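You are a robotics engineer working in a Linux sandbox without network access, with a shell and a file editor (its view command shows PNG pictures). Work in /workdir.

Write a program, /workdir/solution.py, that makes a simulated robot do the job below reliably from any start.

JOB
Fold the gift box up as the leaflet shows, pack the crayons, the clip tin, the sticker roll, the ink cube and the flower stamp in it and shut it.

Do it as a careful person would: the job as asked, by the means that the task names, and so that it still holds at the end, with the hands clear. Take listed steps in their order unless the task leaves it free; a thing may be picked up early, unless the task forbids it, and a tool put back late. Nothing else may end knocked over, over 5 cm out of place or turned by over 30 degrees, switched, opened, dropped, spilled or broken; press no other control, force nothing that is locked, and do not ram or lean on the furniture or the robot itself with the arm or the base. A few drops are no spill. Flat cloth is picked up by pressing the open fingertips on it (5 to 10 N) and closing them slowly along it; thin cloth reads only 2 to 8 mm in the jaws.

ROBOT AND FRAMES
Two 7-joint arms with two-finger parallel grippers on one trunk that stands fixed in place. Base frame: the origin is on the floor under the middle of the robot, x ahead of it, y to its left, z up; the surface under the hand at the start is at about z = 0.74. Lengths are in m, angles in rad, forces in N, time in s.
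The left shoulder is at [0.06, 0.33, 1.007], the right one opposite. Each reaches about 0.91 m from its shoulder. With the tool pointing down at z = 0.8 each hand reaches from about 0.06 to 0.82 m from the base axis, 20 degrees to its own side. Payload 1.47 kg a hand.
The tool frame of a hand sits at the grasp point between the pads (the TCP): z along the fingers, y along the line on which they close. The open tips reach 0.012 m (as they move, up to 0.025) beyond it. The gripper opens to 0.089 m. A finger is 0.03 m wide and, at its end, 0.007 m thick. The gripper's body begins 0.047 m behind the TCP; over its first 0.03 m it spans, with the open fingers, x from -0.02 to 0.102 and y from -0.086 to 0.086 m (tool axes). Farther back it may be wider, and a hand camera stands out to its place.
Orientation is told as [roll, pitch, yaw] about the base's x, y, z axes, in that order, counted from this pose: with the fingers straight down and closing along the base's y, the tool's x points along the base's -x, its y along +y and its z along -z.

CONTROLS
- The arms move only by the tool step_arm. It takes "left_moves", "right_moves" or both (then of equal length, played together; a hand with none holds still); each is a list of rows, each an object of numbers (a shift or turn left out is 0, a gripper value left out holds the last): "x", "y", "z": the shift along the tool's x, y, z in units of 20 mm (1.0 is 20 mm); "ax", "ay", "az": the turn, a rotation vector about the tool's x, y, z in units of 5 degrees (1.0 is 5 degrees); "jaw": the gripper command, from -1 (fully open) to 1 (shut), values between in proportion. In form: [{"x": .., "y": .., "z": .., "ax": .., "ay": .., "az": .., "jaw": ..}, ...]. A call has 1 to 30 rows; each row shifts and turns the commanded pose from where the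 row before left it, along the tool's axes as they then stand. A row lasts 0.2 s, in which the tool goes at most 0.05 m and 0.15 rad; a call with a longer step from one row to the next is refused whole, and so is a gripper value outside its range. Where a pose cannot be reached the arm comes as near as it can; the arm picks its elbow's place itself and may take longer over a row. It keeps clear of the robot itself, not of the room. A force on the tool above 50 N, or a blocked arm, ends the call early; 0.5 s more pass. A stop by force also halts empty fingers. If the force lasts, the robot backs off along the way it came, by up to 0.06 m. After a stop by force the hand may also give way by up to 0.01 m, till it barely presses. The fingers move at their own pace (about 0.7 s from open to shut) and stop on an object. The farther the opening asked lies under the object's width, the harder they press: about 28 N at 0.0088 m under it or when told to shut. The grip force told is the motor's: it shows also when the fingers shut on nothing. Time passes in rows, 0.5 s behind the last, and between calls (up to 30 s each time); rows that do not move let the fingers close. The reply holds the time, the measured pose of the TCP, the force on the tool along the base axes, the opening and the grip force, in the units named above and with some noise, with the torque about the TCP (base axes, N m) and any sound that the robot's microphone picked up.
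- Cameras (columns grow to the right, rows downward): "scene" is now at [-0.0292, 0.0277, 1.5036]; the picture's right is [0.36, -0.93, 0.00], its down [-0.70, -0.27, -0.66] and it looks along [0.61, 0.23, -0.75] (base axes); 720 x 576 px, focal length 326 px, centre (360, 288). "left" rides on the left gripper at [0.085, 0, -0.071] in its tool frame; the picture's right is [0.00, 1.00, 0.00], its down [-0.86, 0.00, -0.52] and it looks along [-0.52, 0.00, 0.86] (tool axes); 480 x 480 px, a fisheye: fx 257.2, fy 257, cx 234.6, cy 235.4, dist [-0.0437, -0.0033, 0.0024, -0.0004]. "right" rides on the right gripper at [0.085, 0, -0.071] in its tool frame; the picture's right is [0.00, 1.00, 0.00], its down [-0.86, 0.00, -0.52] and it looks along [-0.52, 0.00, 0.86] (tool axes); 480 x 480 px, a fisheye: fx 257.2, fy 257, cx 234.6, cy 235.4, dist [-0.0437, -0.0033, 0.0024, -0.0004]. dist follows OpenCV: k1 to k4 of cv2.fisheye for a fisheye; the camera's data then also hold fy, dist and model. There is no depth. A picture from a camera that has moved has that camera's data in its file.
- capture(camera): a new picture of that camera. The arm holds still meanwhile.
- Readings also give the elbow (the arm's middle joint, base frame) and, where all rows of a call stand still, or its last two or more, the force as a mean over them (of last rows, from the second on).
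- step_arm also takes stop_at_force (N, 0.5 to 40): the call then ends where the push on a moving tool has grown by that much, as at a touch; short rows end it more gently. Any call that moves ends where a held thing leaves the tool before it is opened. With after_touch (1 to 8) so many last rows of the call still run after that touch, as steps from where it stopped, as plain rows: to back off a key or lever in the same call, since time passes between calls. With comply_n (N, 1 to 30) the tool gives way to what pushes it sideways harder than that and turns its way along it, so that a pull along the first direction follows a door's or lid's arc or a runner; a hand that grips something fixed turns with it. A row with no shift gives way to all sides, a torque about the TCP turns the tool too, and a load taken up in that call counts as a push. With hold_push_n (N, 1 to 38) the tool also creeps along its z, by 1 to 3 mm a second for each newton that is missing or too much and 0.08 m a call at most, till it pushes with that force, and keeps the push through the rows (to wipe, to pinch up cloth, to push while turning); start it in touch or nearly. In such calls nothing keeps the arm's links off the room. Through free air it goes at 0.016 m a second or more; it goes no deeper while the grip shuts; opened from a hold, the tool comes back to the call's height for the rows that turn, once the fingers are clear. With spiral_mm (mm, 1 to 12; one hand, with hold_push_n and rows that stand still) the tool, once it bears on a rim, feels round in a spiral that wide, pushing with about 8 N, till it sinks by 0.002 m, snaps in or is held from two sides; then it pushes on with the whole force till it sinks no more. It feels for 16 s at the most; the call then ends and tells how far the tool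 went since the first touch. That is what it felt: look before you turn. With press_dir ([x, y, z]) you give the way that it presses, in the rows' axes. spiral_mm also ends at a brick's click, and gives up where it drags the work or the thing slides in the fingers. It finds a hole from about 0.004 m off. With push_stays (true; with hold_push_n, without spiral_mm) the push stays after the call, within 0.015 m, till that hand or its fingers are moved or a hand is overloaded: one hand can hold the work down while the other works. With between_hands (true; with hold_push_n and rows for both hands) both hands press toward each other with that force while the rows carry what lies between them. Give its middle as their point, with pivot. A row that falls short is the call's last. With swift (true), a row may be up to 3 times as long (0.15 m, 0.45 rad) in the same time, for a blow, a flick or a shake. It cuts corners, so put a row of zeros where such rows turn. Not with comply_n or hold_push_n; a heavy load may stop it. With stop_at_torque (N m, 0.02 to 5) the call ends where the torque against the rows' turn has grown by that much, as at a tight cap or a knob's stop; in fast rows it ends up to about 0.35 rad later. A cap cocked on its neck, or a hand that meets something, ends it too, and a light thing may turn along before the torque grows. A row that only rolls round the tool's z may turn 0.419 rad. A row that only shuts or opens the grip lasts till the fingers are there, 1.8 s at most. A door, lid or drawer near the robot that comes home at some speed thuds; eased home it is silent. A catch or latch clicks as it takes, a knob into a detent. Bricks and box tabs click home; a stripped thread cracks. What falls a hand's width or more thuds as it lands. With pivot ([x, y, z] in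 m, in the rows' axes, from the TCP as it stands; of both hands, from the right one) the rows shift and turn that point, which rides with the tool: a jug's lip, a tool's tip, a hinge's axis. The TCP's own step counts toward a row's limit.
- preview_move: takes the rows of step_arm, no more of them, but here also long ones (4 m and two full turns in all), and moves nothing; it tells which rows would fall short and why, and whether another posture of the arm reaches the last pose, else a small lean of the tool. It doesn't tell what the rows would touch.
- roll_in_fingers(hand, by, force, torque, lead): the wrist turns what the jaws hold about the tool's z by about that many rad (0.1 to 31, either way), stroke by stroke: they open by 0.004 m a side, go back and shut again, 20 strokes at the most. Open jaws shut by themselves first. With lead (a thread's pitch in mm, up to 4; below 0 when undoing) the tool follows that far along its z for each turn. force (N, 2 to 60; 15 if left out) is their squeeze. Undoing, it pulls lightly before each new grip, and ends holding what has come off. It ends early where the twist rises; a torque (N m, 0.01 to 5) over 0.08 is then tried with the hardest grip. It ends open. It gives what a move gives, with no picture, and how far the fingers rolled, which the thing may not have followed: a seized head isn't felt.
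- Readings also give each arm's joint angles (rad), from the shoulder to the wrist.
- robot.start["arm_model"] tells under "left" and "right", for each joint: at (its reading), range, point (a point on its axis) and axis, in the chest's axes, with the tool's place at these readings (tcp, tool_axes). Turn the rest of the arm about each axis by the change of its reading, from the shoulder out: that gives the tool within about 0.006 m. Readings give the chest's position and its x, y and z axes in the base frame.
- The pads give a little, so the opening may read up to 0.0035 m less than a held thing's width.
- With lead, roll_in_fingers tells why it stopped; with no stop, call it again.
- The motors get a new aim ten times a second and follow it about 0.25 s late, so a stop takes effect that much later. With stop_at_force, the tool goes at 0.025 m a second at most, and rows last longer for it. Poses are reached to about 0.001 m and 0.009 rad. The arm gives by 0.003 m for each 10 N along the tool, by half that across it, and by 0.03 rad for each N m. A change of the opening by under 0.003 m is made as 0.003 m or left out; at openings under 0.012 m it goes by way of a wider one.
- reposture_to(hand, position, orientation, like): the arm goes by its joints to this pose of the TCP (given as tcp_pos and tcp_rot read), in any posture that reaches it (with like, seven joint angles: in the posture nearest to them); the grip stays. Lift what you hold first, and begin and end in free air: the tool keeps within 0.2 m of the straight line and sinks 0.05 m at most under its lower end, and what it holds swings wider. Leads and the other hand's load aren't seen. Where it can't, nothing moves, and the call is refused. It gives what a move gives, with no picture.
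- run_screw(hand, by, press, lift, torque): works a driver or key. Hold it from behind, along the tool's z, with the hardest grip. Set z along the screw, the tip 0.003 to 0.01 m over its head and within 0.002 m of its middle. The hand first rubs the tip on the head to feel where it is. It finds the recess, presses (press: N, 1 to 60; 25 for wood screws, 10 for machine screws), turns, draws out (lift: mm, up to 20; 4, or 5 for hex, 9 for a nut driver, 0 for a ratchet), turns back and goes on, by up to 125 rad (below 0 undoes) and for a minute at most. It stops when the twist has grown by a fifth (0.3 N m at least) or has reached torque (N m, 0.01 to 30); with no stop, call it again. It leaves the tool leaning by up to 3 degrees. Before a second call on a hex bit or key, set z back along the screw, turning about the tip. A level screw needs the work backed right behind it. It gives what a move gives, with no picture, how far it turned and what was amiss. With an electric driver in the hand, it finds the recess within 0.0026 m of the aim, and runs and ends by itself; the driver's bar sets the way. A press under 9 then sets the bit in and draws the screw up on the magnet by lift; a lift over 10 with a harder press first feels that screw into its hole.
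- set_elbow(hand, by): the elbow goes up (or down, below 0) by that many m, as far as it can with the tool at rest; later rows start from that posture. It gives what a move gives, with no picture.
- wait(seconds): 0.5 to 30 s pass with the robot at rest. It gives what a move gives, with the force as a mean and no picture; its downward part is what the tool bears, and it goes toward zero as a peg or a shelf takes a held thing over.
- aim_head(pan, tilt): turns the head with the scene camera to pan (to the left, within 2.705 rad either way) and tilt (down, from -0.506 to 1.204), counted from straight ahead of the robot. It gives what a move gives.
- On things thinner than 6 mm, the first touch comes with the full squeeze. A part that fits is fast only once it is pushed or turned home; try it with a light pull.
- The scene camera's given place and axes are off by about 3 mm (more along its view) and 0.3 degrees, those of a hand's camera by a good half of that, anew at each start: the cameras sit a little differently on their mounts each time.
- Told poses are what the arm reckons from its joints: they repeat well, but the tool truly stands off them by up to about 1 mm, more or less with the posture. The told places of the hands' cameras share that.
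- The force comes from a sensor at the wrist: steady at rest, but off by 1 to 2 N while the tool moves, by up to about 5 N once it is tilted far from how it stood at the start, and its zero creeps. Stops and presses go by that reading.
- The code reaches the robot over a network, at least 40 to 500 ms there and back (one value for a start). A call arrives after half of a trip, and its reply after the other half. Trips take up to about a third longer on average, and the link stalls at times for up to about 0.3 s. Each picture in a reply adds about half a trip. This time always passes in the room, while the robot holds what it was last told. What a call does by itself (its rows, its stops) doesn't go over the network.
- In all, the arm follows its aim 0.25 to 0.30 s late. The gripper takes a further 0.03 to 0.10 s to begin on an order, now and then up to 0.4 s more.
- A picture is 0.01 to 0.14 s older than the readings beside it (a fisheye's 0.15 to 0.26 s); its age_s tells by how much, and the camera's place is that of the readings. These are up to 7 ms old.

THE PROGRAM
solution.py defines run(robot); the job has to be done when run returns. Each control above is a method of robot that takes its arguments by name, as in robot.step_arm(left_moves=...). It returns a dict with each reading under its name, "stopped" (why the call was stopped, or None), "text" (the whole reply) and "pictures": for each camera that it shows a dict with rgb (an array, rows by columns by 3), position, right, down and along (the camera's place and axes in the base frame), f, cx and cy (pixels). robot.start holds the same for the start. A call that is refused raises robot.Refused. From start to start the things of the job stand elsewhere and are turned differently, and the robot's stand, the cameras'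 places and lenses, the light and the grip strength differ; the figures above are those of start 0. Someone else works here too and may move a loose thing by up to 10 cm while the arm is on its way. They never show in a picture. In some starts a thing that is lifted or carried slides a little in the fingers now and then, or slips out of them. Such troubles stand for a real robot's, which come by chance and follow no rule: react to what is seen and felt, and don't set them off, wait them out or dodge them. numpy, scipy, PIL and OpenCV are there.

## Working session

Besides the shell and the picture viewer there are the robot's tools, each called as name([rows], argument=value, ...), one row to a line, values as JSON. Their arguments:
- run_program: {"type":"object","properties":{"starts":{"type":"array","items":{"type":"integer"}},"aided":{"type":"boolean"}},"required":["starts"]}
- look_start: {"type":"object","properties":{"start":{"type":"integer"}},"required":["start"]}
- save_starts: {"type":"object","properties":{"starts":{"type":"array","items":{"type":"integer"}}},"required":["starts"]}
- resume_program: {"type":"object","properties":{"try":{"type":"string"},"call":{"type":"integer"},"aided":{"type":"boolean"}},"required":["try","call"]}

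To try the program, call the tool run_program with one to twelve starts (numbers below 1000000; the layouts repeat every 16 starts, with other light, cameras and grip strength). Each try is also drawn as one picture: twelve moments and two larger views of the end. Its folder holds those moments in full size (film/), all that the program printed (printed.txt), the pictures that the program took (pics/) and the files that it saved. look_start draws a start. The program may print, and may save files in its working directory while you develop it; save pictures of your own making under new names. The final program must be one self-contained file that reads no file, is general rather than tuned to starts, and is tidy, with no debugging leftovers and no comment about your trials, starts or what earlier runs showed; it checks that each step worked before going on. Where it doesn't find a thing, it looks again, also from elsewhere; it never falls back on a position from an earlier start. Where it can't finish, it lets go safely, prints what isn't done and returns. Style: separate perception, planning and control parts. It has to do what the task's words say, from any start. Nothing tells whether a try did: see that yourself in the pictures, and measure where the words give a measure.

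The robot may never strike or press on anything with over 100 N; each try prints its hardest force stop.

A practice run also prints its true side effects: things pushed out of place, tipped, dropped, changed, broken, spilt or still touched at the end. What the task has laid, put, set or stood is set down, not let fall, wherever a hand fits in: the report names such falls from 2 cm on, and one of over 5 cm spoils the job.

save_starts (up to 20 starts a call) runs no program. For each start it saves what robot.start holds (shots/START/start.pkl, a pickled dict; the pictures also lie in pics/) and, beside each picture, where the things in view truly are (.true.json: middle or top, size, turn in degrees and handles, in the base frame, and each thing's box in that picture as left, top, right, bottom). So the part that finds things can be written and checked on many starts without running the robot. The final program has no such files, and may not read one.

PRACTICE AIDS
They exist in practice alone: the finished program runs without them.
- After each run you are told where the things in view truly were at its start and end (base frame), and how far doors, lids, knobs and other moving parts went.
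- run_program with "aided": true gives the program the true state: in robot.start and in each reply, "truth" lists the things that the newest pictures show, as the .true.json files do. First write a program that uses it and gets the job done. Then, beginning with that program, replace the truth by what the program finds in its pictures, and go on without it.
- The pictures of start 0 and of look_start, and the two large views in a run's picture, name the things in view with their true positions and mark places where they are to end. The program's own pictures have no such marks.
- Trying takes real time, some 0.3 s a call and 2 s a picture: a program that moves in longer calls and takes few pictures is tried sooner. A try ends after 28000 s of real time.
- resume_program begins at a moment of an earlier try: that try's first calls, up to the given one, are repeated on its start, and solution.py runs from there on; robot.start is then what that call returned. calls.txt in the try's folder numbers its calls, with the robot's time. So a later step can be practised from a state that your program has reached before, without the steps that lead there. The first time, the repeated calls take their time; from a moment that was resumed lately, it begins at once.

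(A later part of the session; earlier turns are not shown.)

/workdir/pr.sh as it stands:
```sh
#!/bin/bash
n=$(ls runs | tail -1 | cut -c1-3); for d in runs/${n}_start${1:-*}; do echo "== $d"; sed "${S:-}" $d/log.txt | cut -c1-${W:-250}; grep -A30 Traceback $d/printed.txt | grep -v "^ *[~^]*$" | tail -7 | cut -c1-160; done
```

```bash
cd /workdir; S='s/|[lr] [^|]*//g' W=200 ./pr.sh | grep -v "^#[0-9]* \(table\|edge\|pushed\|pressed\|ear 15\|ear crimped\|flat[123]\|tray\|hover\|carried\|placed\|down\|seat\|lift\|scooped\|pinched\|free\|folded\|twist\|back\|around\|roll\|over\|lean\|pitched\|wing\|tuck held\)"
```

```text
== runs/048_start1
left [0.995, -0.738, -0.733, 1.963, -0.476, 1.752, -2.567] [  -2.1  489.9 1250. ]
right [1.255, -0.698, -0.689, 1.981, -0.426, 1.719, -2.52] [  43.  -490.2 1258. ]
#5  |  box 454,232,1 y-23 t0
#9 slid |  box -21,18,1 y-13 t0
#13 flat0 |  box 12,-2,2 y-13 t0
#33 top | SR=3 eRB=2 box -0,1,7 y-13 t3
#34 let go | SR=3 eRB=2 box -0,1,7 y-13 t3
#35 under | B=2 SR=5 box 1,-4,10 y-13 t5
#38 creased | B=10 F=2 SR=49 box 1,-35,71 y-13 t49
#41 released | B=3 SL=46 SR=30 box 1,-13,1 y-7 t0
#43 creased | B=3 SL=46 SR=30 box 1,-13,1 y-7 t0
#49 rest | B=2 SL=46 SR=82 eRB=-31 eRF=-31 box -1,1,1 y-7 t0
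#56 rest | B=2 SL=84 SR=82 eLB=-36 eLF=-36 eRB=-31 eRF=-31 box -1,1,1 y-7 t0
#60 ear rest | B=2 SL=84 SR=82 eLF=82 eRB=-31 eRF=-31 box 2,-2,1 y-9 t0
#64 ear rest | B=2 SL=84 SR=82 eLB=87 eRB=-31 eRF=-31 box 2,-2,1 y-8 t0
#68 wall held | B=2 SL=90 SR=82 eLB=87 eLF=82 eRB=-31 eRF=-31 box 3,-1,1 y-7 t0
#70 left ears | B=2 SL=90 SR=82 eLB=87 eLF=82 box 2,-1,1 y-7 t0
#74 ear rest | B=2 SL=90 SR=82 eLB=87 eLF=82 eRF=82 box 1,0,1 y-7 t0
#78 ear rest | B=2 SL=90 SR=82 eLB=87 eLF=82 eRB=86 wR=13 box -0,-0,1 y-7 t0
#80 ears | B=2 SL=90 eLB=87 eLF=82 eRB=86 eRF=82 box -0,-0,1 y-7 t0
#85 raised | B=4 F=91 I=6 SL=90 SR=80 T=7 eLB=87 eLF=90 eRF=91 box 2,0,2 y-7 t0
   stopped 88 stopped in row 8 (right hand): the held thing left the tool; the commanded pose is now the measured one
#91 squeeze | B=4 F=90 I=110 SL=92 SR=88 T=70 eLB=87 eLF=90 eRF=90 box -0,1,4 y-8 t2
#92 let go | F=86 I=78 SL=88 SR=88 T=67 eLB=87 eLF=89 eRB=86 eRF=89 box -15,-13,46 y-6 t13
#101 front | B=3 I=61 SL=84 SR=83 T=52 eLB=87 eLF=83 eRF=83 box -3,8,1 y11 t0
#104 front held | B=2 F=20 I=20 SL=74 SR=82 T=63 eLB=87 eLF=47 eRF=79 box 40,-5,16 y14 t11
#105 tipped | F=19 I=12 SL=71 SR=82 T=62 eLF=42 eRB=85 eRF=79 wR=14 box 42,-0,20 y16 t14
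#106 under | F=19 I=12 SL=71 SR=82 T=62 eLF=42 eRB=85 wR=14 box 43,-1,19 y16 t14
#107 raised | F=17 I=24 SL=73 SR=82 T=53 eLB=87 eLF=40 eRB=85 eRF=79 box 48,-1,7 y16 t5
#109 lid held | F=17 I=25 SL=73 SR=82 T=53 eLB=87 eLF=40 eRB=85 eRF=79 box 49,-1,8 y15 t5
   !! 116 right off by 61.2 ['right hand out of reach, approached as far as the arm can: row 15 (row 15: the arm is stretched; short by 0.009 m and 0.122 rad)']
[1.134, -0.407, -1.232, 2.274, -0.003, 0.96, 1.682] [0.702, 1.115, -0.195, 0.414, 0.431, 1.754, 0.888]
  File "solution.py", line 374, in lid_flaps
    twist_wing(g,-1,125,70); crimp_wing(g,-1); uncrimp(g,-1)
  File "solution.py", line 358, in crimp_wing
    g.go(**{h:[wing_pose(sg,70),p,backed(p,42),(backed(p,42)[0]+V*sg*45,)+p[1:],by(20,62,40),by(40,28,0)]},turn=0.145); g.go(**{h:[q]},step=20,still=1); g.show(
  File "solution.py", line 97, in go
    if 'out of reach' in r['text'] and s.strict: print(r['left_joint angles'],r['right_joint angles']); raise RuntimeError('reach')
RuntimeError: reach
== runs/048_start15
left [1.014, -0.747, -0.74, 1.962, -0.487, 1.758, -2.555] [   0.1  494.1 1248. ]
right [1.253, -0.696, -0.688, 1.979, -0.426, 1.721, -2.52] [  43. -490. 1258.]
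#5  |  box 594,256,1 y-28 t0
#9 slid |  box -121,-66,2 y-7 t0
#13 flat0 |  box 16,14,2 y-7 t0
#29 top | SR=3 wR=2 box -1,0,6 y-7 t3
#30 let go | SR=3 box -1,0,6 y-7 t3
#31 under | SL=24 box 2,-5,2 y-7 t0
#34 creased | B=10 SL=66 SR=37 box 0,-23,57 y-6 t37
#37 released | SL=26 SR=21 box 13,-35,1 y-9 t0
#39 creased | SL=26 SR=21 box 13,-35,1 y-9 t0
#45 rest | SL=26 SR=82 eRB=-29 eRF=-29 box -0,2,1 y-8 t0
#52 rest | SL=83 SR=82 eLB=-34 eLF=-34 eRB=-29 eRF=-29 box -0,2,1 y-8 t0
   stopped 55 stopped in row 12 (left hand): the held thing left the tool; the commanded pose is now the measured one
#57 ear rest | SL=83 SR=82 eLF=85 eRB=-29 eRF=-29 box 5,-2,1 y-11 t0
#61 ear rest | SL=82 SR=82 eLB=88 eLF=85 eRB=-29 eRF=-29 box 4,-1,1 y-10 t0
#65 wall held | SL=90 SR=81 eLB=88 eLF=85 eRB=-29 eRF=-29 box 6,0,1 y-9 t0
#67 left ears | SL=90 SR=81 eLB=88 eLF=85 box 6,0,2 y-9 t0
#71 ear rest | SL=90 SR=82 eLB=88 eLF=85 eRF=82 box -0,-0,2 y-9 t0
   stopped 74 stopped in row 12 (right hand): the held thing left the tool; the commanded pose is now the measured one
#76 ear rest | SL=90 SR=82 eLB=88 eLF=85 eRB=87 box -0,-0,2 y-9 t0
#78 ears | SL=90 eLB=88 eLF=85 eRB=87 eRF=81 box -0,-0,2 y-9 t0
#83 raised | F=91 I=6 SL=91 SR=80 T=7 eLB=88 eLF=90 eRF=91 box 2,-0,3 y-8 t1
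   stopped 86 stopped in row 8 (right hand): the held thing left the tool; the commanded pose is now the measured one
#89 squeeze | F=90 I=108 SL=90 SR=88 T=70 eLB=88 eLF=90 eRF=90 box 0,-1,1 y-9 t0
#90 let go | F=90 I=102 SL=90 SR=88 T=77 eLB=88 eLF=90 eRB=86 eRF=90 box 0,-1,1 y-9 t0
   SOUND heard: click, click
#99 front | F=89 I=95 SL=90 SR=89 T=84 eLB=88 eLF=90 eRB=86 eRF=90 box -2,-3,1 y-9 t0
#102 front held | F=90 I=96 SL=90 SR=89 T=85 eLB=88 eLF=90 eRF=90 box -0,-0,2 y-9 t0
#103 tipped | F=90 I=96 SL=90 T=85 eLB=88 eLF=90 eRB=86 eRF=90 box -3,-1,16 y-9 t12
#104 under | F=90 I=96 SL=90 T=85 eLF=90 eRB=86 eRF=90 box -3,-1,16 y-9 t12
#105 raised | F=90 I=96 SL=90 SR=89 T=85 eLF=90 eRB=89 eRF=90 wR=4 box -0,-0,3 y-9 t1
#107 lid held | F=90 I=96 Lid=4 SL=90 T=85 eLF=90 eRF=90 box -1,-1,1 y-9 t0
#116 crimped | B=80 Lid=9 SR=89 eLB=89 eRB=89 eRF=90 wR=172 box -12,3,1 y-9 t0
#117 uncrimped | B=80 Lid=9 SL=90 SR=89 eLB=89 eRB=89 lid flap=2 wR=93 box -13,2,1 y-9 t0
#122 left pinched | B=78 Lid=10 SL=89 SR=89 eLB=89 eRB=88 lid flap=2 wR=93 box -14,2,1 y-9 t0
#127 crimped | B=76 Lid=12 SL=89 SR=89 eLB=88 eRB=88 lid flap=2 wL=172 wR=93 box -17,-1,1 y-8 t0
#128 uncrimped | B=77 Lid=9 SL=89 SR=89 eLB=88 eRB=88 lid flap=4 wL=92 wR=93 box -18,1,1 y-9 t0
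#130 tuck folded | B=38 Lid=3 SL=89 SR=89 eLB=88 eRB=87 lid flap=104 wL=92 wR=93 box -2,1,2 y-9 t0
#131 tuck free | B=40 SL=89 SR=89 eLB=88 eRB=86 lid flap=52 wL=92 wR=93 box -4,2,1 y-9 t0
#134 flaps | B=40 F=89 I=94 SR=89 T=85 eRB=86 eRF=90 wR=93 box -4,2,1 y-9 t0
#140 crayons | B=40 F=89 I=94 SR=89 T=85 eRB=86 eRF=90 wR=93 box -0,-0,1 y-9 t0
#151 clip tin | SL=89 SR=89 eLF=90 eRB=86 eRF=90 wL=92 wR=93 box -0,-0,1 y-9 t0
#162 sticker roll | B=40 SL=89 SR=89 eRB=86 eRF=90 wR=93 box -0,-0,1 y-9 t0
   !! 163 right off by 13.6 ['right hand out of reach, approached as far as the arm can: row 11 (row 11: the arm is stretched; short by 0.014 m and 0.0 rad)']
[1.269, -0.667, -1.353, 1.923, -0.391, 1.447, -0.45] [0.86, 1.337, 0.415, 0.351, -0.408, 1.482, -1.984]
  File "solution.py", line 439, in run
    pack(g); look(g,'packed'); push_shut(g); look(g,'shut')
  File "solution.py", line 397, in pack
    q=np.array([u,v,8.0]); g.go(right=[(p+Z*50,),(q+Z*51,ori(yaw))],still=2); look(g,'carried '+n,None,False)
  File "solution.py", line 97, in go
    if 'out of reach' in r['text'] and s.strict: print(r['left_joint angles'],r['right_joint angles']); raise RuntimeError('reach')
RuntimeError: reach
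== runs/048_start2
left [0.986, -0.728, -0.731, 1.965, -0.469, 1.745, -2.569] [  -2.   487.1 1252. ]
right [1.267, -0.703, -0.695, 1.977, -0.431, 1.726, -2.513] [  44.9 -491.  1257.1]
#5  |  box 474,124,1 y22 t0
#9 slid |  box -34,42,1 y7 t0
#13 flat0 |  box 6,-1,2 y7 t0
   !! 18 right off by 3.0 ['right hand out of reach, approached as far as the arm can: row 19 (row 19: joint 1, 7 at its end (1 is at the shoulder); short by 0.003 m and 0.105 rad)']
[0.89, -0.763, -1.004, 2.618, -0.527, 1.044, -2.737] [3.049, -0.36, -2.194, 1.798, -0.099, 0.956, 3.06]
  File "solution.py", line 433, in run
    look(g,'flat0'); look(g,'flat1',((60,-60,200),ori(-90,20),89)); look(g,'flat2',((40,-90,220),ori(-170,15),89)); look(g,'flat3',((20,-60,220),ori(40,15),89))
  File "solution.py", line 248, in look
    if pose: g.go(right=pose,turn=0.145)
  File "solution.py", line 97, in go
    if 'out of reach' in r['text'] and s.strict: print(r['left_joint angles'],r['right_joint angles']); raise RuntimeError('reach')
RuntimeError: reach
== runs/048_start7
left [1.002, -0.744, -0.737, 1.962, -0.48, 1.751, -2.567] [  -1.8  491.9 1249.1]
right [1.257, -0.7, -0.691, 1.981, -0.428, 1.721, -2.517] [  43.3 -489.9 1257. ]
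#5  |  box 525,20,1 y-12 t0
#9 slid |  box -78,54,2 y-5 t0
#13 flat0 |  box 10,-0,2 y-5 t0
#28 top | SR=3 box 1,0,6 y-5 t3
#29 let go | SR=3 box 1,0,6 y-5 t3
#30 under | B=3 SL=3 SR=9 box 3,-4,16 y-6 t9
#33 creased | B=10 SR=49 box 2,-34,71 y-5 t49
#36 released | B=2 SL=46 SR=28 box 3,-13,1 y-3 t0
#38 creased | B=2 SL=46 SR=28 box 3,-13,1 y-3 t0
#44 rest | SL=46 SR=82 eRB=-28 eRF=-28 box 1,1,1 y-2 t0
#51 rest | SL=84 SR=82 eLB=-34 eLF=-34 eRB=-28 eRF=-28 box 1,1,1 y-3 t0
#55 ear rest | B=2 SL=84 SR=82 eLF=86 eRB=-28 eRF=-28 box 2,-0,1 y-3 t0
#59 ear rest | B=2 SL=83 SR=82 eLB=90 eRB=-28 eRF=-28 box 1,-0,1 y-3 t0
#63 wall held | B=2 SL=90 SR=82 eLB=90 eLF=86 eRB=-28 eRF=-28 box 1,1,1 y-3 t0
#65 left ears | B=2 SL=90 SR=82 eLB=90 eLF=86 box 1,1,2 y-3 t0
#69 ear rest | B=2 SL=90 SR=82 eLB=90 eLF=86 eRF=82 box 1,0,2 y-3 t0
#73 ear rest | SL=90 SR=82 eLB=90 eLF=86 eRB=86 wR=14 box 1,0,2 y-3 t0
#75 ears | SL=90 eLB=90 eLF=86 eRB=86 eRF=82 box 1,0,2 y-3 t0
#80 raised | B=3 F=91 I=6 SL=91 SR=80 T=7 eLB=90 eLF=90 eRF=91 box 2,0,3 y-2 t1
#85 squeeze | B=3 F=90 I=108 SL=91 SR=88 T=70 eLB=90 eLF=90 eRF=90 box -1,-1,3 y-3 t1
#86 let go | B=3 F=87 I=79 SL=88 SR=88 T=69 eLB=89 eLF=89 eRF=89 box -12,-14,57 y-2 t7
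#95 front | B=2 I=106 SL=88 SR=88 T=73 eLB=89 eLF=90 eRF=90 box 3,10,1 y19 t0
#98 front held | B=2 F=90 I=107 SL=88 SR=88 T=74 eLB=89 eLF=90 eRF=90 box 1,-0,2 y19 t0
#99 tipped | F=90 I=106 SL=88 T=74 eLB=89 eLF=90 eRB=86 eRF=90 wR=14 box -1,1,16 y19 t12
#100 under | F=90 I=106 SL=88 T=74 eLF=90 eRB=86 eRF=90 wR=14 box -1,1,16 y19 t12
#101 raised | F=90 I=106 SL=88 SR=88 T=75 eLF=90 eRB=89 eRF=90 wR=21 box 2,0,3 y19 t1
#103 lid held | F=90 I=105 Lid=4 SL=88 T=75 eLF=90 eRF=90 box 1,-0,1 y19 t0
   !! 110 right off by 28.2 ['right hand out of reach, approached as far as the arm can: row 17 (row 17: the arm is stretched; short by 0.028 m and 0.0 rad)']
[2.3, 0.182, -2.131, 2.258, 0.644, 0.883, 1.682] [0.476, 1.122, -0.049, 0.442, 0.258, 1.85, 0.684]
  File "solution.py", line 374, in lid_flaps
    twist_wing(g,-1,125,70); crimp_wing(g,-1); uncrimp(g,-1)
  File "solution.py", line 358, in crimp_wing
    g.go(**{h:[wing_pose(sg,70),p,backed(p,42),(backed(p,42)[0]+V*sg*45,)+p[1:],by(20,62,40),by(40,28,0)]},turn=0.145); g.go(**{h:[q]},step=20,still=1); g.show(
  File "solution.py", line 97, in go
    if 'out of reach' in r['text'] and s.strict: print(r['left_joint angles'],r['right_joint angles']); raise RuntimeError('reach')
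RuntimeError: reach
== runs/048_start9
left [1.007, -0.75, -0.738, 1.965, -0.483, 1.751, -2.552] [  -2.   494.  1248.2]
right [1.251, -0.7, -0.688, 1.979, -0.426, 1.721, -2.519] [  42.  -490.1 1257.1]
#5  |  box 616,320,1 y4 t0
#9 slid |  box -156,-8,2 y2 t0
#13 flat0 |  box 9,0,2 y2 t0
#29 top | B=19 SL=20 SR=53 box -0,-44,83 y3 t58
#30 let go | SL=3 SR=3 eRB=2 box 1,0,7 y2 t3
#31 under | B=3 SL=6 SR=9 eRB=2 box 1,-1,16 y2 t9
#34 creased | B=14 SR=45 box 0,-31,73 y2 t49
#37 released | B=2 SL=46 SR=22 box 2,-10,1 y5 t0
#39 creased | B=2 SL=46 SR=22 box 2,-10,1 y5 t0
#45 rest | B=2 SL=46 SR=81 eRB=-30 eRF=-30 box 1,1,1 y5 t0
#52 rest | B=2 SL=83 SR=81 eLB=-34 eLF=-34 eRB=-30 eRF=-30 box -0,1,1 y5 t0
#56 ear rest | B=2 SL=83 SR=81 eLF=83 eRB=-30 eRF=-30 box 1,0,1 y4 t0
#60 ear rest | B=2 SL=83 SR=81 eLB=87 eRB=-30 eRF=-30 box 0,0,1 y5 t0
#64 wall held | B=2 SL=90 SR=81 eLB=87 eLF=82 eRB=-30 eRF=-30 box -1,2,1 y5 t0
#66 left ears | B=2 SL=90 SR=81 eLB=87 eLF=82 box -1,2,1 y4 t0
#70 ear rest | B=2 SL=90 SR=81 eLB=87 eLF=82 eRF=83 box 1,0,1 y5 t0
   !! 73 right off by 63.9 ['right hand out of reach, approached as far as the arm can: row 2 (row 2: the arm is stretched; short by 0.005 m and 0.035 rad)']
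[1.773, -0.379, -1.984, 2.47, -0.637, 0.614, 0.384] [0.775, 1.424, 0.112, 0.342, -0.003, 1.286, -2.44]
  File "solution.py", line 436, in run
    grip_wall(g,u=10,lean=0); look(g,'left ears'); crimp_ears(g,-1); look(g,'ears')
  File "solution.py", line 294, in crimp_ears
    g.go(**{h:[at(ph) for ph in np.arange(25,116,15)]+[at(128,36),shut(27),shut(gap)]},step=25,still=2); g.show('ear crimped',[h])
  File "solution.py", line 97, in go
    if 'out of reach' in r['text'] and s.strict: print(r['left_joint angles'],r['right_joint angles']); raise RuntimeError('reach')
RuntimeError: reach
```

```bash
cd /workdir && ls && cat mk.sh pr.sh && cat core.py
```

```text
core.py
e1.py
e10.py
e11.py
e12.py
e13.py
e14.py
e15.py
e16.py
e2.py
e3.py
e4.py
e5.py
e6.py
e7.py
e8.py
e9.py
kin.py
last.sh
lib0.py
mk.sh
pics
pr.sh
runs
shots
solution.py
start0
steps.py
tmp
tools_sheet.py
#!/bin/bash
cat core.py steps.py $1 > solution.py
#!/bin/bash
n=$(ls runs | tail -1 | cut -c1-3); for d in runs/${n}_start${1:-*}; do echo "== $d"; sed "${S:-}" $d/log.txt | cut -c1-${W:-250}; grep -A30 Traceback $d/printed.txt | grep -v "^ *[~^]*$" | tail -7 | cut -c1-160; done
import re, numpy as np, cv2, pickle, json, time
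from scipy.spatial.transform import Rotation as Rot
np.set_printoptions(precision=1,suppress=True,linewidth=200)
import builtins
_log=open('log.txt','w')
def print(*a): builtins.print(*a,file=_log,flush=True)
SHORT={'left side':'SL','right side':'SR','front wall':'F','wall top':'T','inner wall':'I','back wall':'B','lid':'Lid','left front ear':'eLF','right front ear':'eRF','left back ear':'eLB','right back ear':'eRB','left lid wing':'wL','right lid wing':'wR'}
R0=np.diag([-1.,1.,-1.])
def rpy2R(r): return Rot.from_euler('xyz',r).as_matrix()@R0
def R2rpy(R): return Rot.from_matrix(R@R0.T).as_euler('xyz')
def Rx(d): return Rot.from_euler('x',d,degrees=True).as_matrix()
def Ry(d): return Rot.from_euler('y',d,degrees=True).as_matrix()
def Rz(d): return Rot.from_euler('z',d,degrees=True).as_matrix()
def jaw_for(w): return float(np.clip(1-2*w/89.,-1,1))
def tip_len(w):
    """mm from TCP to finger tips at opening w mm"""
    q=np.linspace(0,0.85,50); y=35+35.465*np.cos(q)-42.039*np.sin(q); z=35.465*np.sin(q)+42.039*np.cos(q)
    return 12+float(np.interp(w,(2*(y-26))[::-1],z[::-1]))-42.039
def split(R,h):
    z=R[:,2]; ax=np.cross([0,0,-1.],z); sn=np.linalg.norm(ax); rv=ax*np.arctan2(sn,-z[2])/max(sn,1e-12)
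    Q=Rot.from_rotvec(-rv).as_matrix()@R@R0.T; lo=np.radians(-35 if h=='left' else -315)
    return np.r_[rv[:2],(np.arctan2(Q[1,0],Q[0,0])-lo)%(2*np.pi)+lo]
def join(q): return Rot.from_rotvec([q[0],q[1],0]).as_matrix()@Rot.from_rotvec([0,0,q[2]]).as_matrix()@R0
class Rig:
    """poses in box frame, mm; a pose is (tip point, R, opening mm)"""
    def __init__(s,robot):
        s.robot=robot; s.r=robot.start; s.T={}; s.cmd={}; s.w={}
        s.O=np.array([0,0,0.74]); s.B=np.eye(3); s.note(s.r); s.n=0; s.times=[]; s.strict=True
        for h in ('left','right'): s.sync(h); s.w[h]=s.r[h+'_opening']*1000
    def note(s,r):
        if 'left_tcp_pos' in r: s.r=r
        tr=r.get('truth')
        if tr:
            if isinstance(tr,dict): tr=tr.get('things',tr)
            s.last_truth={t['name']:t for t in tr}
            s.T.update(s.last_truth)
        return r
    def call(s,name,**k):
        s.n+=1; t=time.time(); t0=s.r['time_s']
        r=s.note(getattr(s.robot,name)(**k)); s.times.append((name,time.time()-t,r.get('time_s',t0)-t0))
        return r
    def sync(s,h): s.cmd[h]=(np.array(s.r[h+'_tcp_pos']),rpy2R(s.r[h+'_tcp_rot']))
    def frame(s,c=None,yaw=None):
        if c is None: b=s.T['gift box']; c=b['centre']; yaw=b['yaw']+90
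        s.O=np.array([c[0],c[1],0.74]); s.B=Rz(yaw)
    def world(s,p,R,w):
        Rw=s.B@R; return s.O+s.B@np.array(p,float)/1000-Rw[:,2]*tip_len(w)/1000,Rw
    def tip(s,h,cmd=False):
        p,R=s.cmd[h] if cmd else (np.array(s.r[h+'_tcp_pos']),rpy2R(s.r[h+'_tcp_rot']))
        return s.B.T@(p+R[:,2]*tip_len(s.w[h])/1000-s.O)*1000
    def R(s,h): return s.B.T@s.cmd[h][1]
    def F(s,h): return s.B.T@np.array(s.r[h+'_ft_force'])
    def rows(s,paths,step,turn):
        N=max(len(v) for v in paths.values()); out={h:[] for h in paths}; cur={h:(s.cmd[h][0],s.cmd[h][1],s.w[h]) for h in paths}
        for i in range(N):
            tg={}; n=1
            for h,v in paths.items():
                wp=v[min(i,len(v)-1)]; p0,Ra,w0=cur[h]
                R=wp[1] if len(wp)>1 and wp[1] is not None else s.B.T@Ra; w=wp[2] if len(wp)>2 else w0
                p,R=s.world(wp[0],R,w); a,b=split(Ra,h),split(R,h)
                tg[h]=(p,R,w,a,b); d=b-a
                n=max(n,int(np.ceil(max(np.linalg.norm(p-p0)/(step/1000),(np.linalg.norm(d)+0.3*min(abs(d[2]),np.linalg.norm(d[:2])))/turn)-1e-6)))
            for h in paths:
                p0,Ra,w0=cur[h]; p,R,w,qa,qb=tg[h]
                a=p0+Ra[:,2]*tip_len(w0)/1000; b=p+R[:,2]*tip_len(w)/1000
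                for k in range(1,n+1):
                    f=k/n; Rn=join(qa+(qb-qa)*f); wk=w0+(w-w0)*f if k<n else w
                    out[h].append((None,a+(b-a)*f-Rn[:,2]*tip_len(wk)/1000,Rn,wk))
                cur[h]=(p,R,w)
        return out
    def go(s,left=None,right=None,step=40,turn=0.13,still=0,ease=False,**k):
        paths={h:(v if isinstance(v,list) else [v]) for h,v in (('left',left),('right',right)) if v is not None}
        if ease:
            N=max(len(v) for v in paths.values())
            for h,v in paths.items():
                v=v+[v[-1]]*(N-len(v)); a=np.array(v[-2][0],float) if N>1 else s.tip(h,1); b=np.array(v[-1][0],float); d=np.linalg.norm(b-a)
                paths[h]=v[:-1]+[(b+(a-b)*min(f,k/max(d,1e-6)),)+tuple(v[-1][1:]) for k,f in ((25,.6),(11,.35),(4,.15),(1.5,.05))]+[v[-1]]
        out=s.rows(paths,step,turn)
        todo={h:[o[1:] for o in v]+[v[-1][1:]]*still for h,v in out.items()}
        while len(next(iter(todo.values()))):
            moves={}
            for h,v in todo.items():
                (pc,Rc),wc=s.cmd[h],s.w[h]; moves[h]=[]
                for p,R,w in v[:30]:
                    row=dict(zip(('x','y','z','ax','ay','az'),map(float,np.r_[Rc.T@(p-pc)/0.02,np.degrees(Rot.from_matrix(Rc.T@R).as_rotvec())/5].round(6))))
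                    if w!=wc: row['jaw']=jaw_for(w)
                    moves[h].append(row); pc,Rc,wc=p,R,w
            r=s.call('step_arm',**{h+'_moves':v for h,v in moves.items()},**k); done=len(moves[h])
            before=dict(s.cmd)
            if r['stopped']:
                print('   stopped',s.n,r['stopped']); m=re.search(r'row (\d+)',r['stopped']); done=int(m.group(1)) if m else done
            for h,v in todo.items():
                o=v[done-1]; s.cmd[h]=o[:2]; s.w[h]=o[2]
                err=np.linalg.norm(np.array(r[h+'_tcp_pos'])-o[0])
                if 'reach' in r['text'] or 'short' in r['text']: print('   !!',s.n,h,'off by',round(err*1000,1),[l for l in r['text'].split('\n') if 'reach' in l or 'short' in l])
                if 'hold_push_n' in k or 'short' in r['text']: s.sync(h)
            if 'out of reach' in r['text'] and s.strict: print(r['left_joint angles'],r['right_joint angles']); raise RuntimeError('reach')
            if r['stopped']:
                for h in before: s.sync(h)
                if 'left the tool' not in r['stopped']: break
                todo={h:v[done-1:] for h,v in todo.items()}; n=len(next(iter(todo.values())))
                for h in before:
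                    if h not in todo and 'hold_push_n' not in k: todo[h]=[before[h]+(s.w[h],)]*n
                for h in todo: s.w[h]=-1
            else: todo={h:v[done:] for h,v in todo.items()}
        for l in r['text'].split('\n'):
            if 'sound' in l or 'heard' in l or 'click' in l: print('   SOUND',l)
        return r
    def show(s,tag='',hands=('left','right')):
        f=lambda v:','.join('%.1f'%x for x in v)
        print('#%d'%s.n,tag,*['|%s %s F %s o%.0f'%(h[0],f(s.tip(h)),f(s.F(h)),s.r[h+'_opening']*1000) for h in hands],s.angs())
    def angs(s):
        T=s.last_truth; b=s.T['gift box']; c=s.B.T@(np.array(b['centre'])-s.O)*1000
        A=sorted((SHORT.get(n[9:],n[9:]),t['now']) for n,t in T.items() if 'now' in t and abs(t['now'])>1.5)
        return '| '+' '.join('%s=%.0f'%a for a in A)+' box %.0f,%.0f,%.0f y%.0f t%.0f'%(*c,b['yaw']+90,b['tilt'])
    def angles(s,tag=''): print('#%d'%s.n,tag,s.angs())
    def cap(s,c='scene',tag=''):
        r=s.call('capture',camera=c)
        if 'truth' in r: s.angles(tag)
        return r['pictures'][c]
def ori(yaw=0,roll=0,pitch=0):
    """yaw about the tool first, then lean: roll>0 points the fingers to +v, pitch>0 to -u"""
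    return Ry(pitch)@Rx(roll)@Rz(yaw)@R0
def unit(a): return np.array([np.cos(np.radians(a)),np.sin(np.radians(a)),0.])
Z=np.array([0,0,1.])
PIV={'left side':(0,91.6),'right side':(0,-91.6),'front wall':(-71.6,0),'back wall':(71.6,0)}
def refit(g):
    T=g.last_truth; b=T['gift box']; A=[(0,0)]; Bq=[b['centre'][:2]]; ang=[np.radians(b['yaw']+90)]
    for n,p in PIV.items():
        t=T.get('gift box '+n)
        if t: A.append(p); Bq.append(t['pivot'][:2])
    A=np.array(A)/1000; Bq=np.array(Bq); a=A-A.mean(0); q=Bq-Bq.mean(0)
    y=ang[0]
    if len(A)>2:
        y2=np.arctan2((a[:,0]*q[:,1]-a[:,1]*q[:,0]).sum(),(a*q).sum()); y=np.clip(y2,y-0.0087,y+0.0087)
    c=Bq.mean(0)-Rz(np.degrees(y))[:2,:2]@A.mean(0)
    g.frame(c,np.degrees(y))
def ang(g,n): return g.T['gift box '+n]['now']
def hold(g,h,p,R,force=20,w=0,zc=2.8):
    low=abs((R@[15.6,0,0])[2])+abs((R@[0,4.6+w/2,0])[2])
    g.go(**{h:((p[0],p[1],zc+low+0.3),R,w)},ease=True)
    g.go(**{h:(g.tip(h,1),)},still=5,hold_push_n=force,push_stays=True); refit(g)
def padpose(p,R,W,toward):
    """pose that puts the tip edge of the pad that faces `toward` at p"""
    y=R[:,1]*(1 if R[:,1]@toward<0 else -1)
    return (np.array(p,float)-y*W/2,R,W)
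def lift_path(H,out,L,R,W,press,ths,z0=-0.5):
    P=[]
    for th in ths:
        t=np.radians(th); P.append(padpose(H+out*((L-press)*np.cos(t)+1.4*np.sin(t))+Z*(z0+(L-press+3)*np.sin(t)),R,W,-out))
    return P
class Arm:
    def __init__(s,m,chest):
        s.q0=np.array(m['at']); s.lim=np.array(m['range']); s.P=np.array(m['point'])+chest; s.A=np.array(m['axis']); s.A/=np.linalg.norm(s.A,axis=1)[:,None]
        s.tcp=np.array(m['tcp'])+chest; s.R=np.array(m['tool_axes']).T
    def fk(s,q):
        R=np.eye(3); t=np.zeros(3); P=[];A=[]
        for i in range(7):
            p=R@s.P[i]+t; a=R@s.A[i]; P.append(p);A.append(a)
            Q=Rot.from_rotvec(a*(q[i]-s.q0[i])).as_matrix(); R=Q@R; t=Q@(t-p)+p
        return R@s.tcp+t,R@s.R,np.array(P),np.array(A)
def give(g,h):
    """compliance at the finger tips, mm per N, box frame"""
    if not hasattr(g,'arms'):
        st=g.robot.start if 'arm_model' in g.robot.start else pickle.load(open('/workdir/shots/13/start.pkl','rb'))
        g.arms={k:Arm(st['arm_model'][k],np.array(st['chest position'])) for k in ('left','right')}
    p,R,P,A=g.arms[h].fk(np.array(g.r[h+'_joint angles'])); p=p+R[:,2]*0.0245
    J=np.cross(A,p-P).T
    C=J@np.diag([.5,.9,1.9,1.,2.2,1.4,1.])@J.T+R@np.diag([.18,.18,.25])@R.T
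    return g.B.T@C@g.B
def lowest(R,w=0): return abs((R@[15.6,0,0])[2])+abs((R@[0,4.6+w/2,0])[2])
def press(g,h,p,R,force=20,w=0,zc=2.8):
    p=np.array([p[0],p[1],zc+lowest(R,w)])
    g.go(**{h:(p+Z*1.0,R,w)},ease=True); C=give(g,h)
    g.go(**{h:[(p,),(p-C@(Z*force),)]},step=3,still=1)
def unpress(g,h,up=60):
    p=g.tip(h); g.go(**{h:[(p,),(p+Z*up,)]})
def turn_to(g,yaw0,yaw1,p0,p1,roll=0,pitch=0,w=0):
    n=int(abs(yaw1-yaw0)//60)+1
    return [(np.array(p0)+(np.array(p1)-np.array(p0))*k/n,ori(yaw0+(yaw1-yaw0)*k/n,roll*k/n,pitch*k/n),w) for k in range(1,n+1)]
def slide(g,c,yaw,h='left',N=8):
    """slide the blank to centre c (m) and frame yaw"""
    y0=np.degrees(np.arctan2(g.B[1,0],g.B[0,0])); d=g.B.T@(np.r_[c,0.74]-g.O)*1000; dy=yaw-y0
    g.go(**{h:[((0,0,80),ori(),85),((0,0,3.0),)]},ease=True); p=g.tip(h,1)
    n=int(max(np.linalg.norm(d)/8,abs(dy)/2))+1
    g.go(**{h:(p,)},still=4,hold_push_n=N,push_stays=True); g.show('pressed',[h]); p=g.tip(h,1)
    g.go(**{h:[(p+d*k/n,ori(dy*k/n)) for k in range(1,n+1)]},hold_push_n=N); g.show('slid',[h])
    g.go(**{h:(g.tip(h)+Z*40,)})
    refit(g); print('slid to',np.round(g.O*1000),g.T['gift box']['yaw']+90,'wanted',c,yaw)
def polar(H,out,th,r,n=0):
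    t=np.radians(th); return H+(out*np.cos(t)+Z*np.sin(t))*r+(Z*np.cos(t)-out*np.sin(t))*n
V=np.array([0,1.,0]); U=np.array([1.,0,0])
def can(g,h,pose):
    p,R=g.world(*pose); pc,Rc=g.cmd[h]
    row=dict(zip(('x','y','z','ax','ay','az'),map(float,np.r_[Rc.T@(p-pc)/0.02,np.degrees(Rot.from_matrix(Rc.T@R).as_rotvec())/5].round(6))))
    return g.robot.preview_move(**{h+'_moves':[row]})['text']
```

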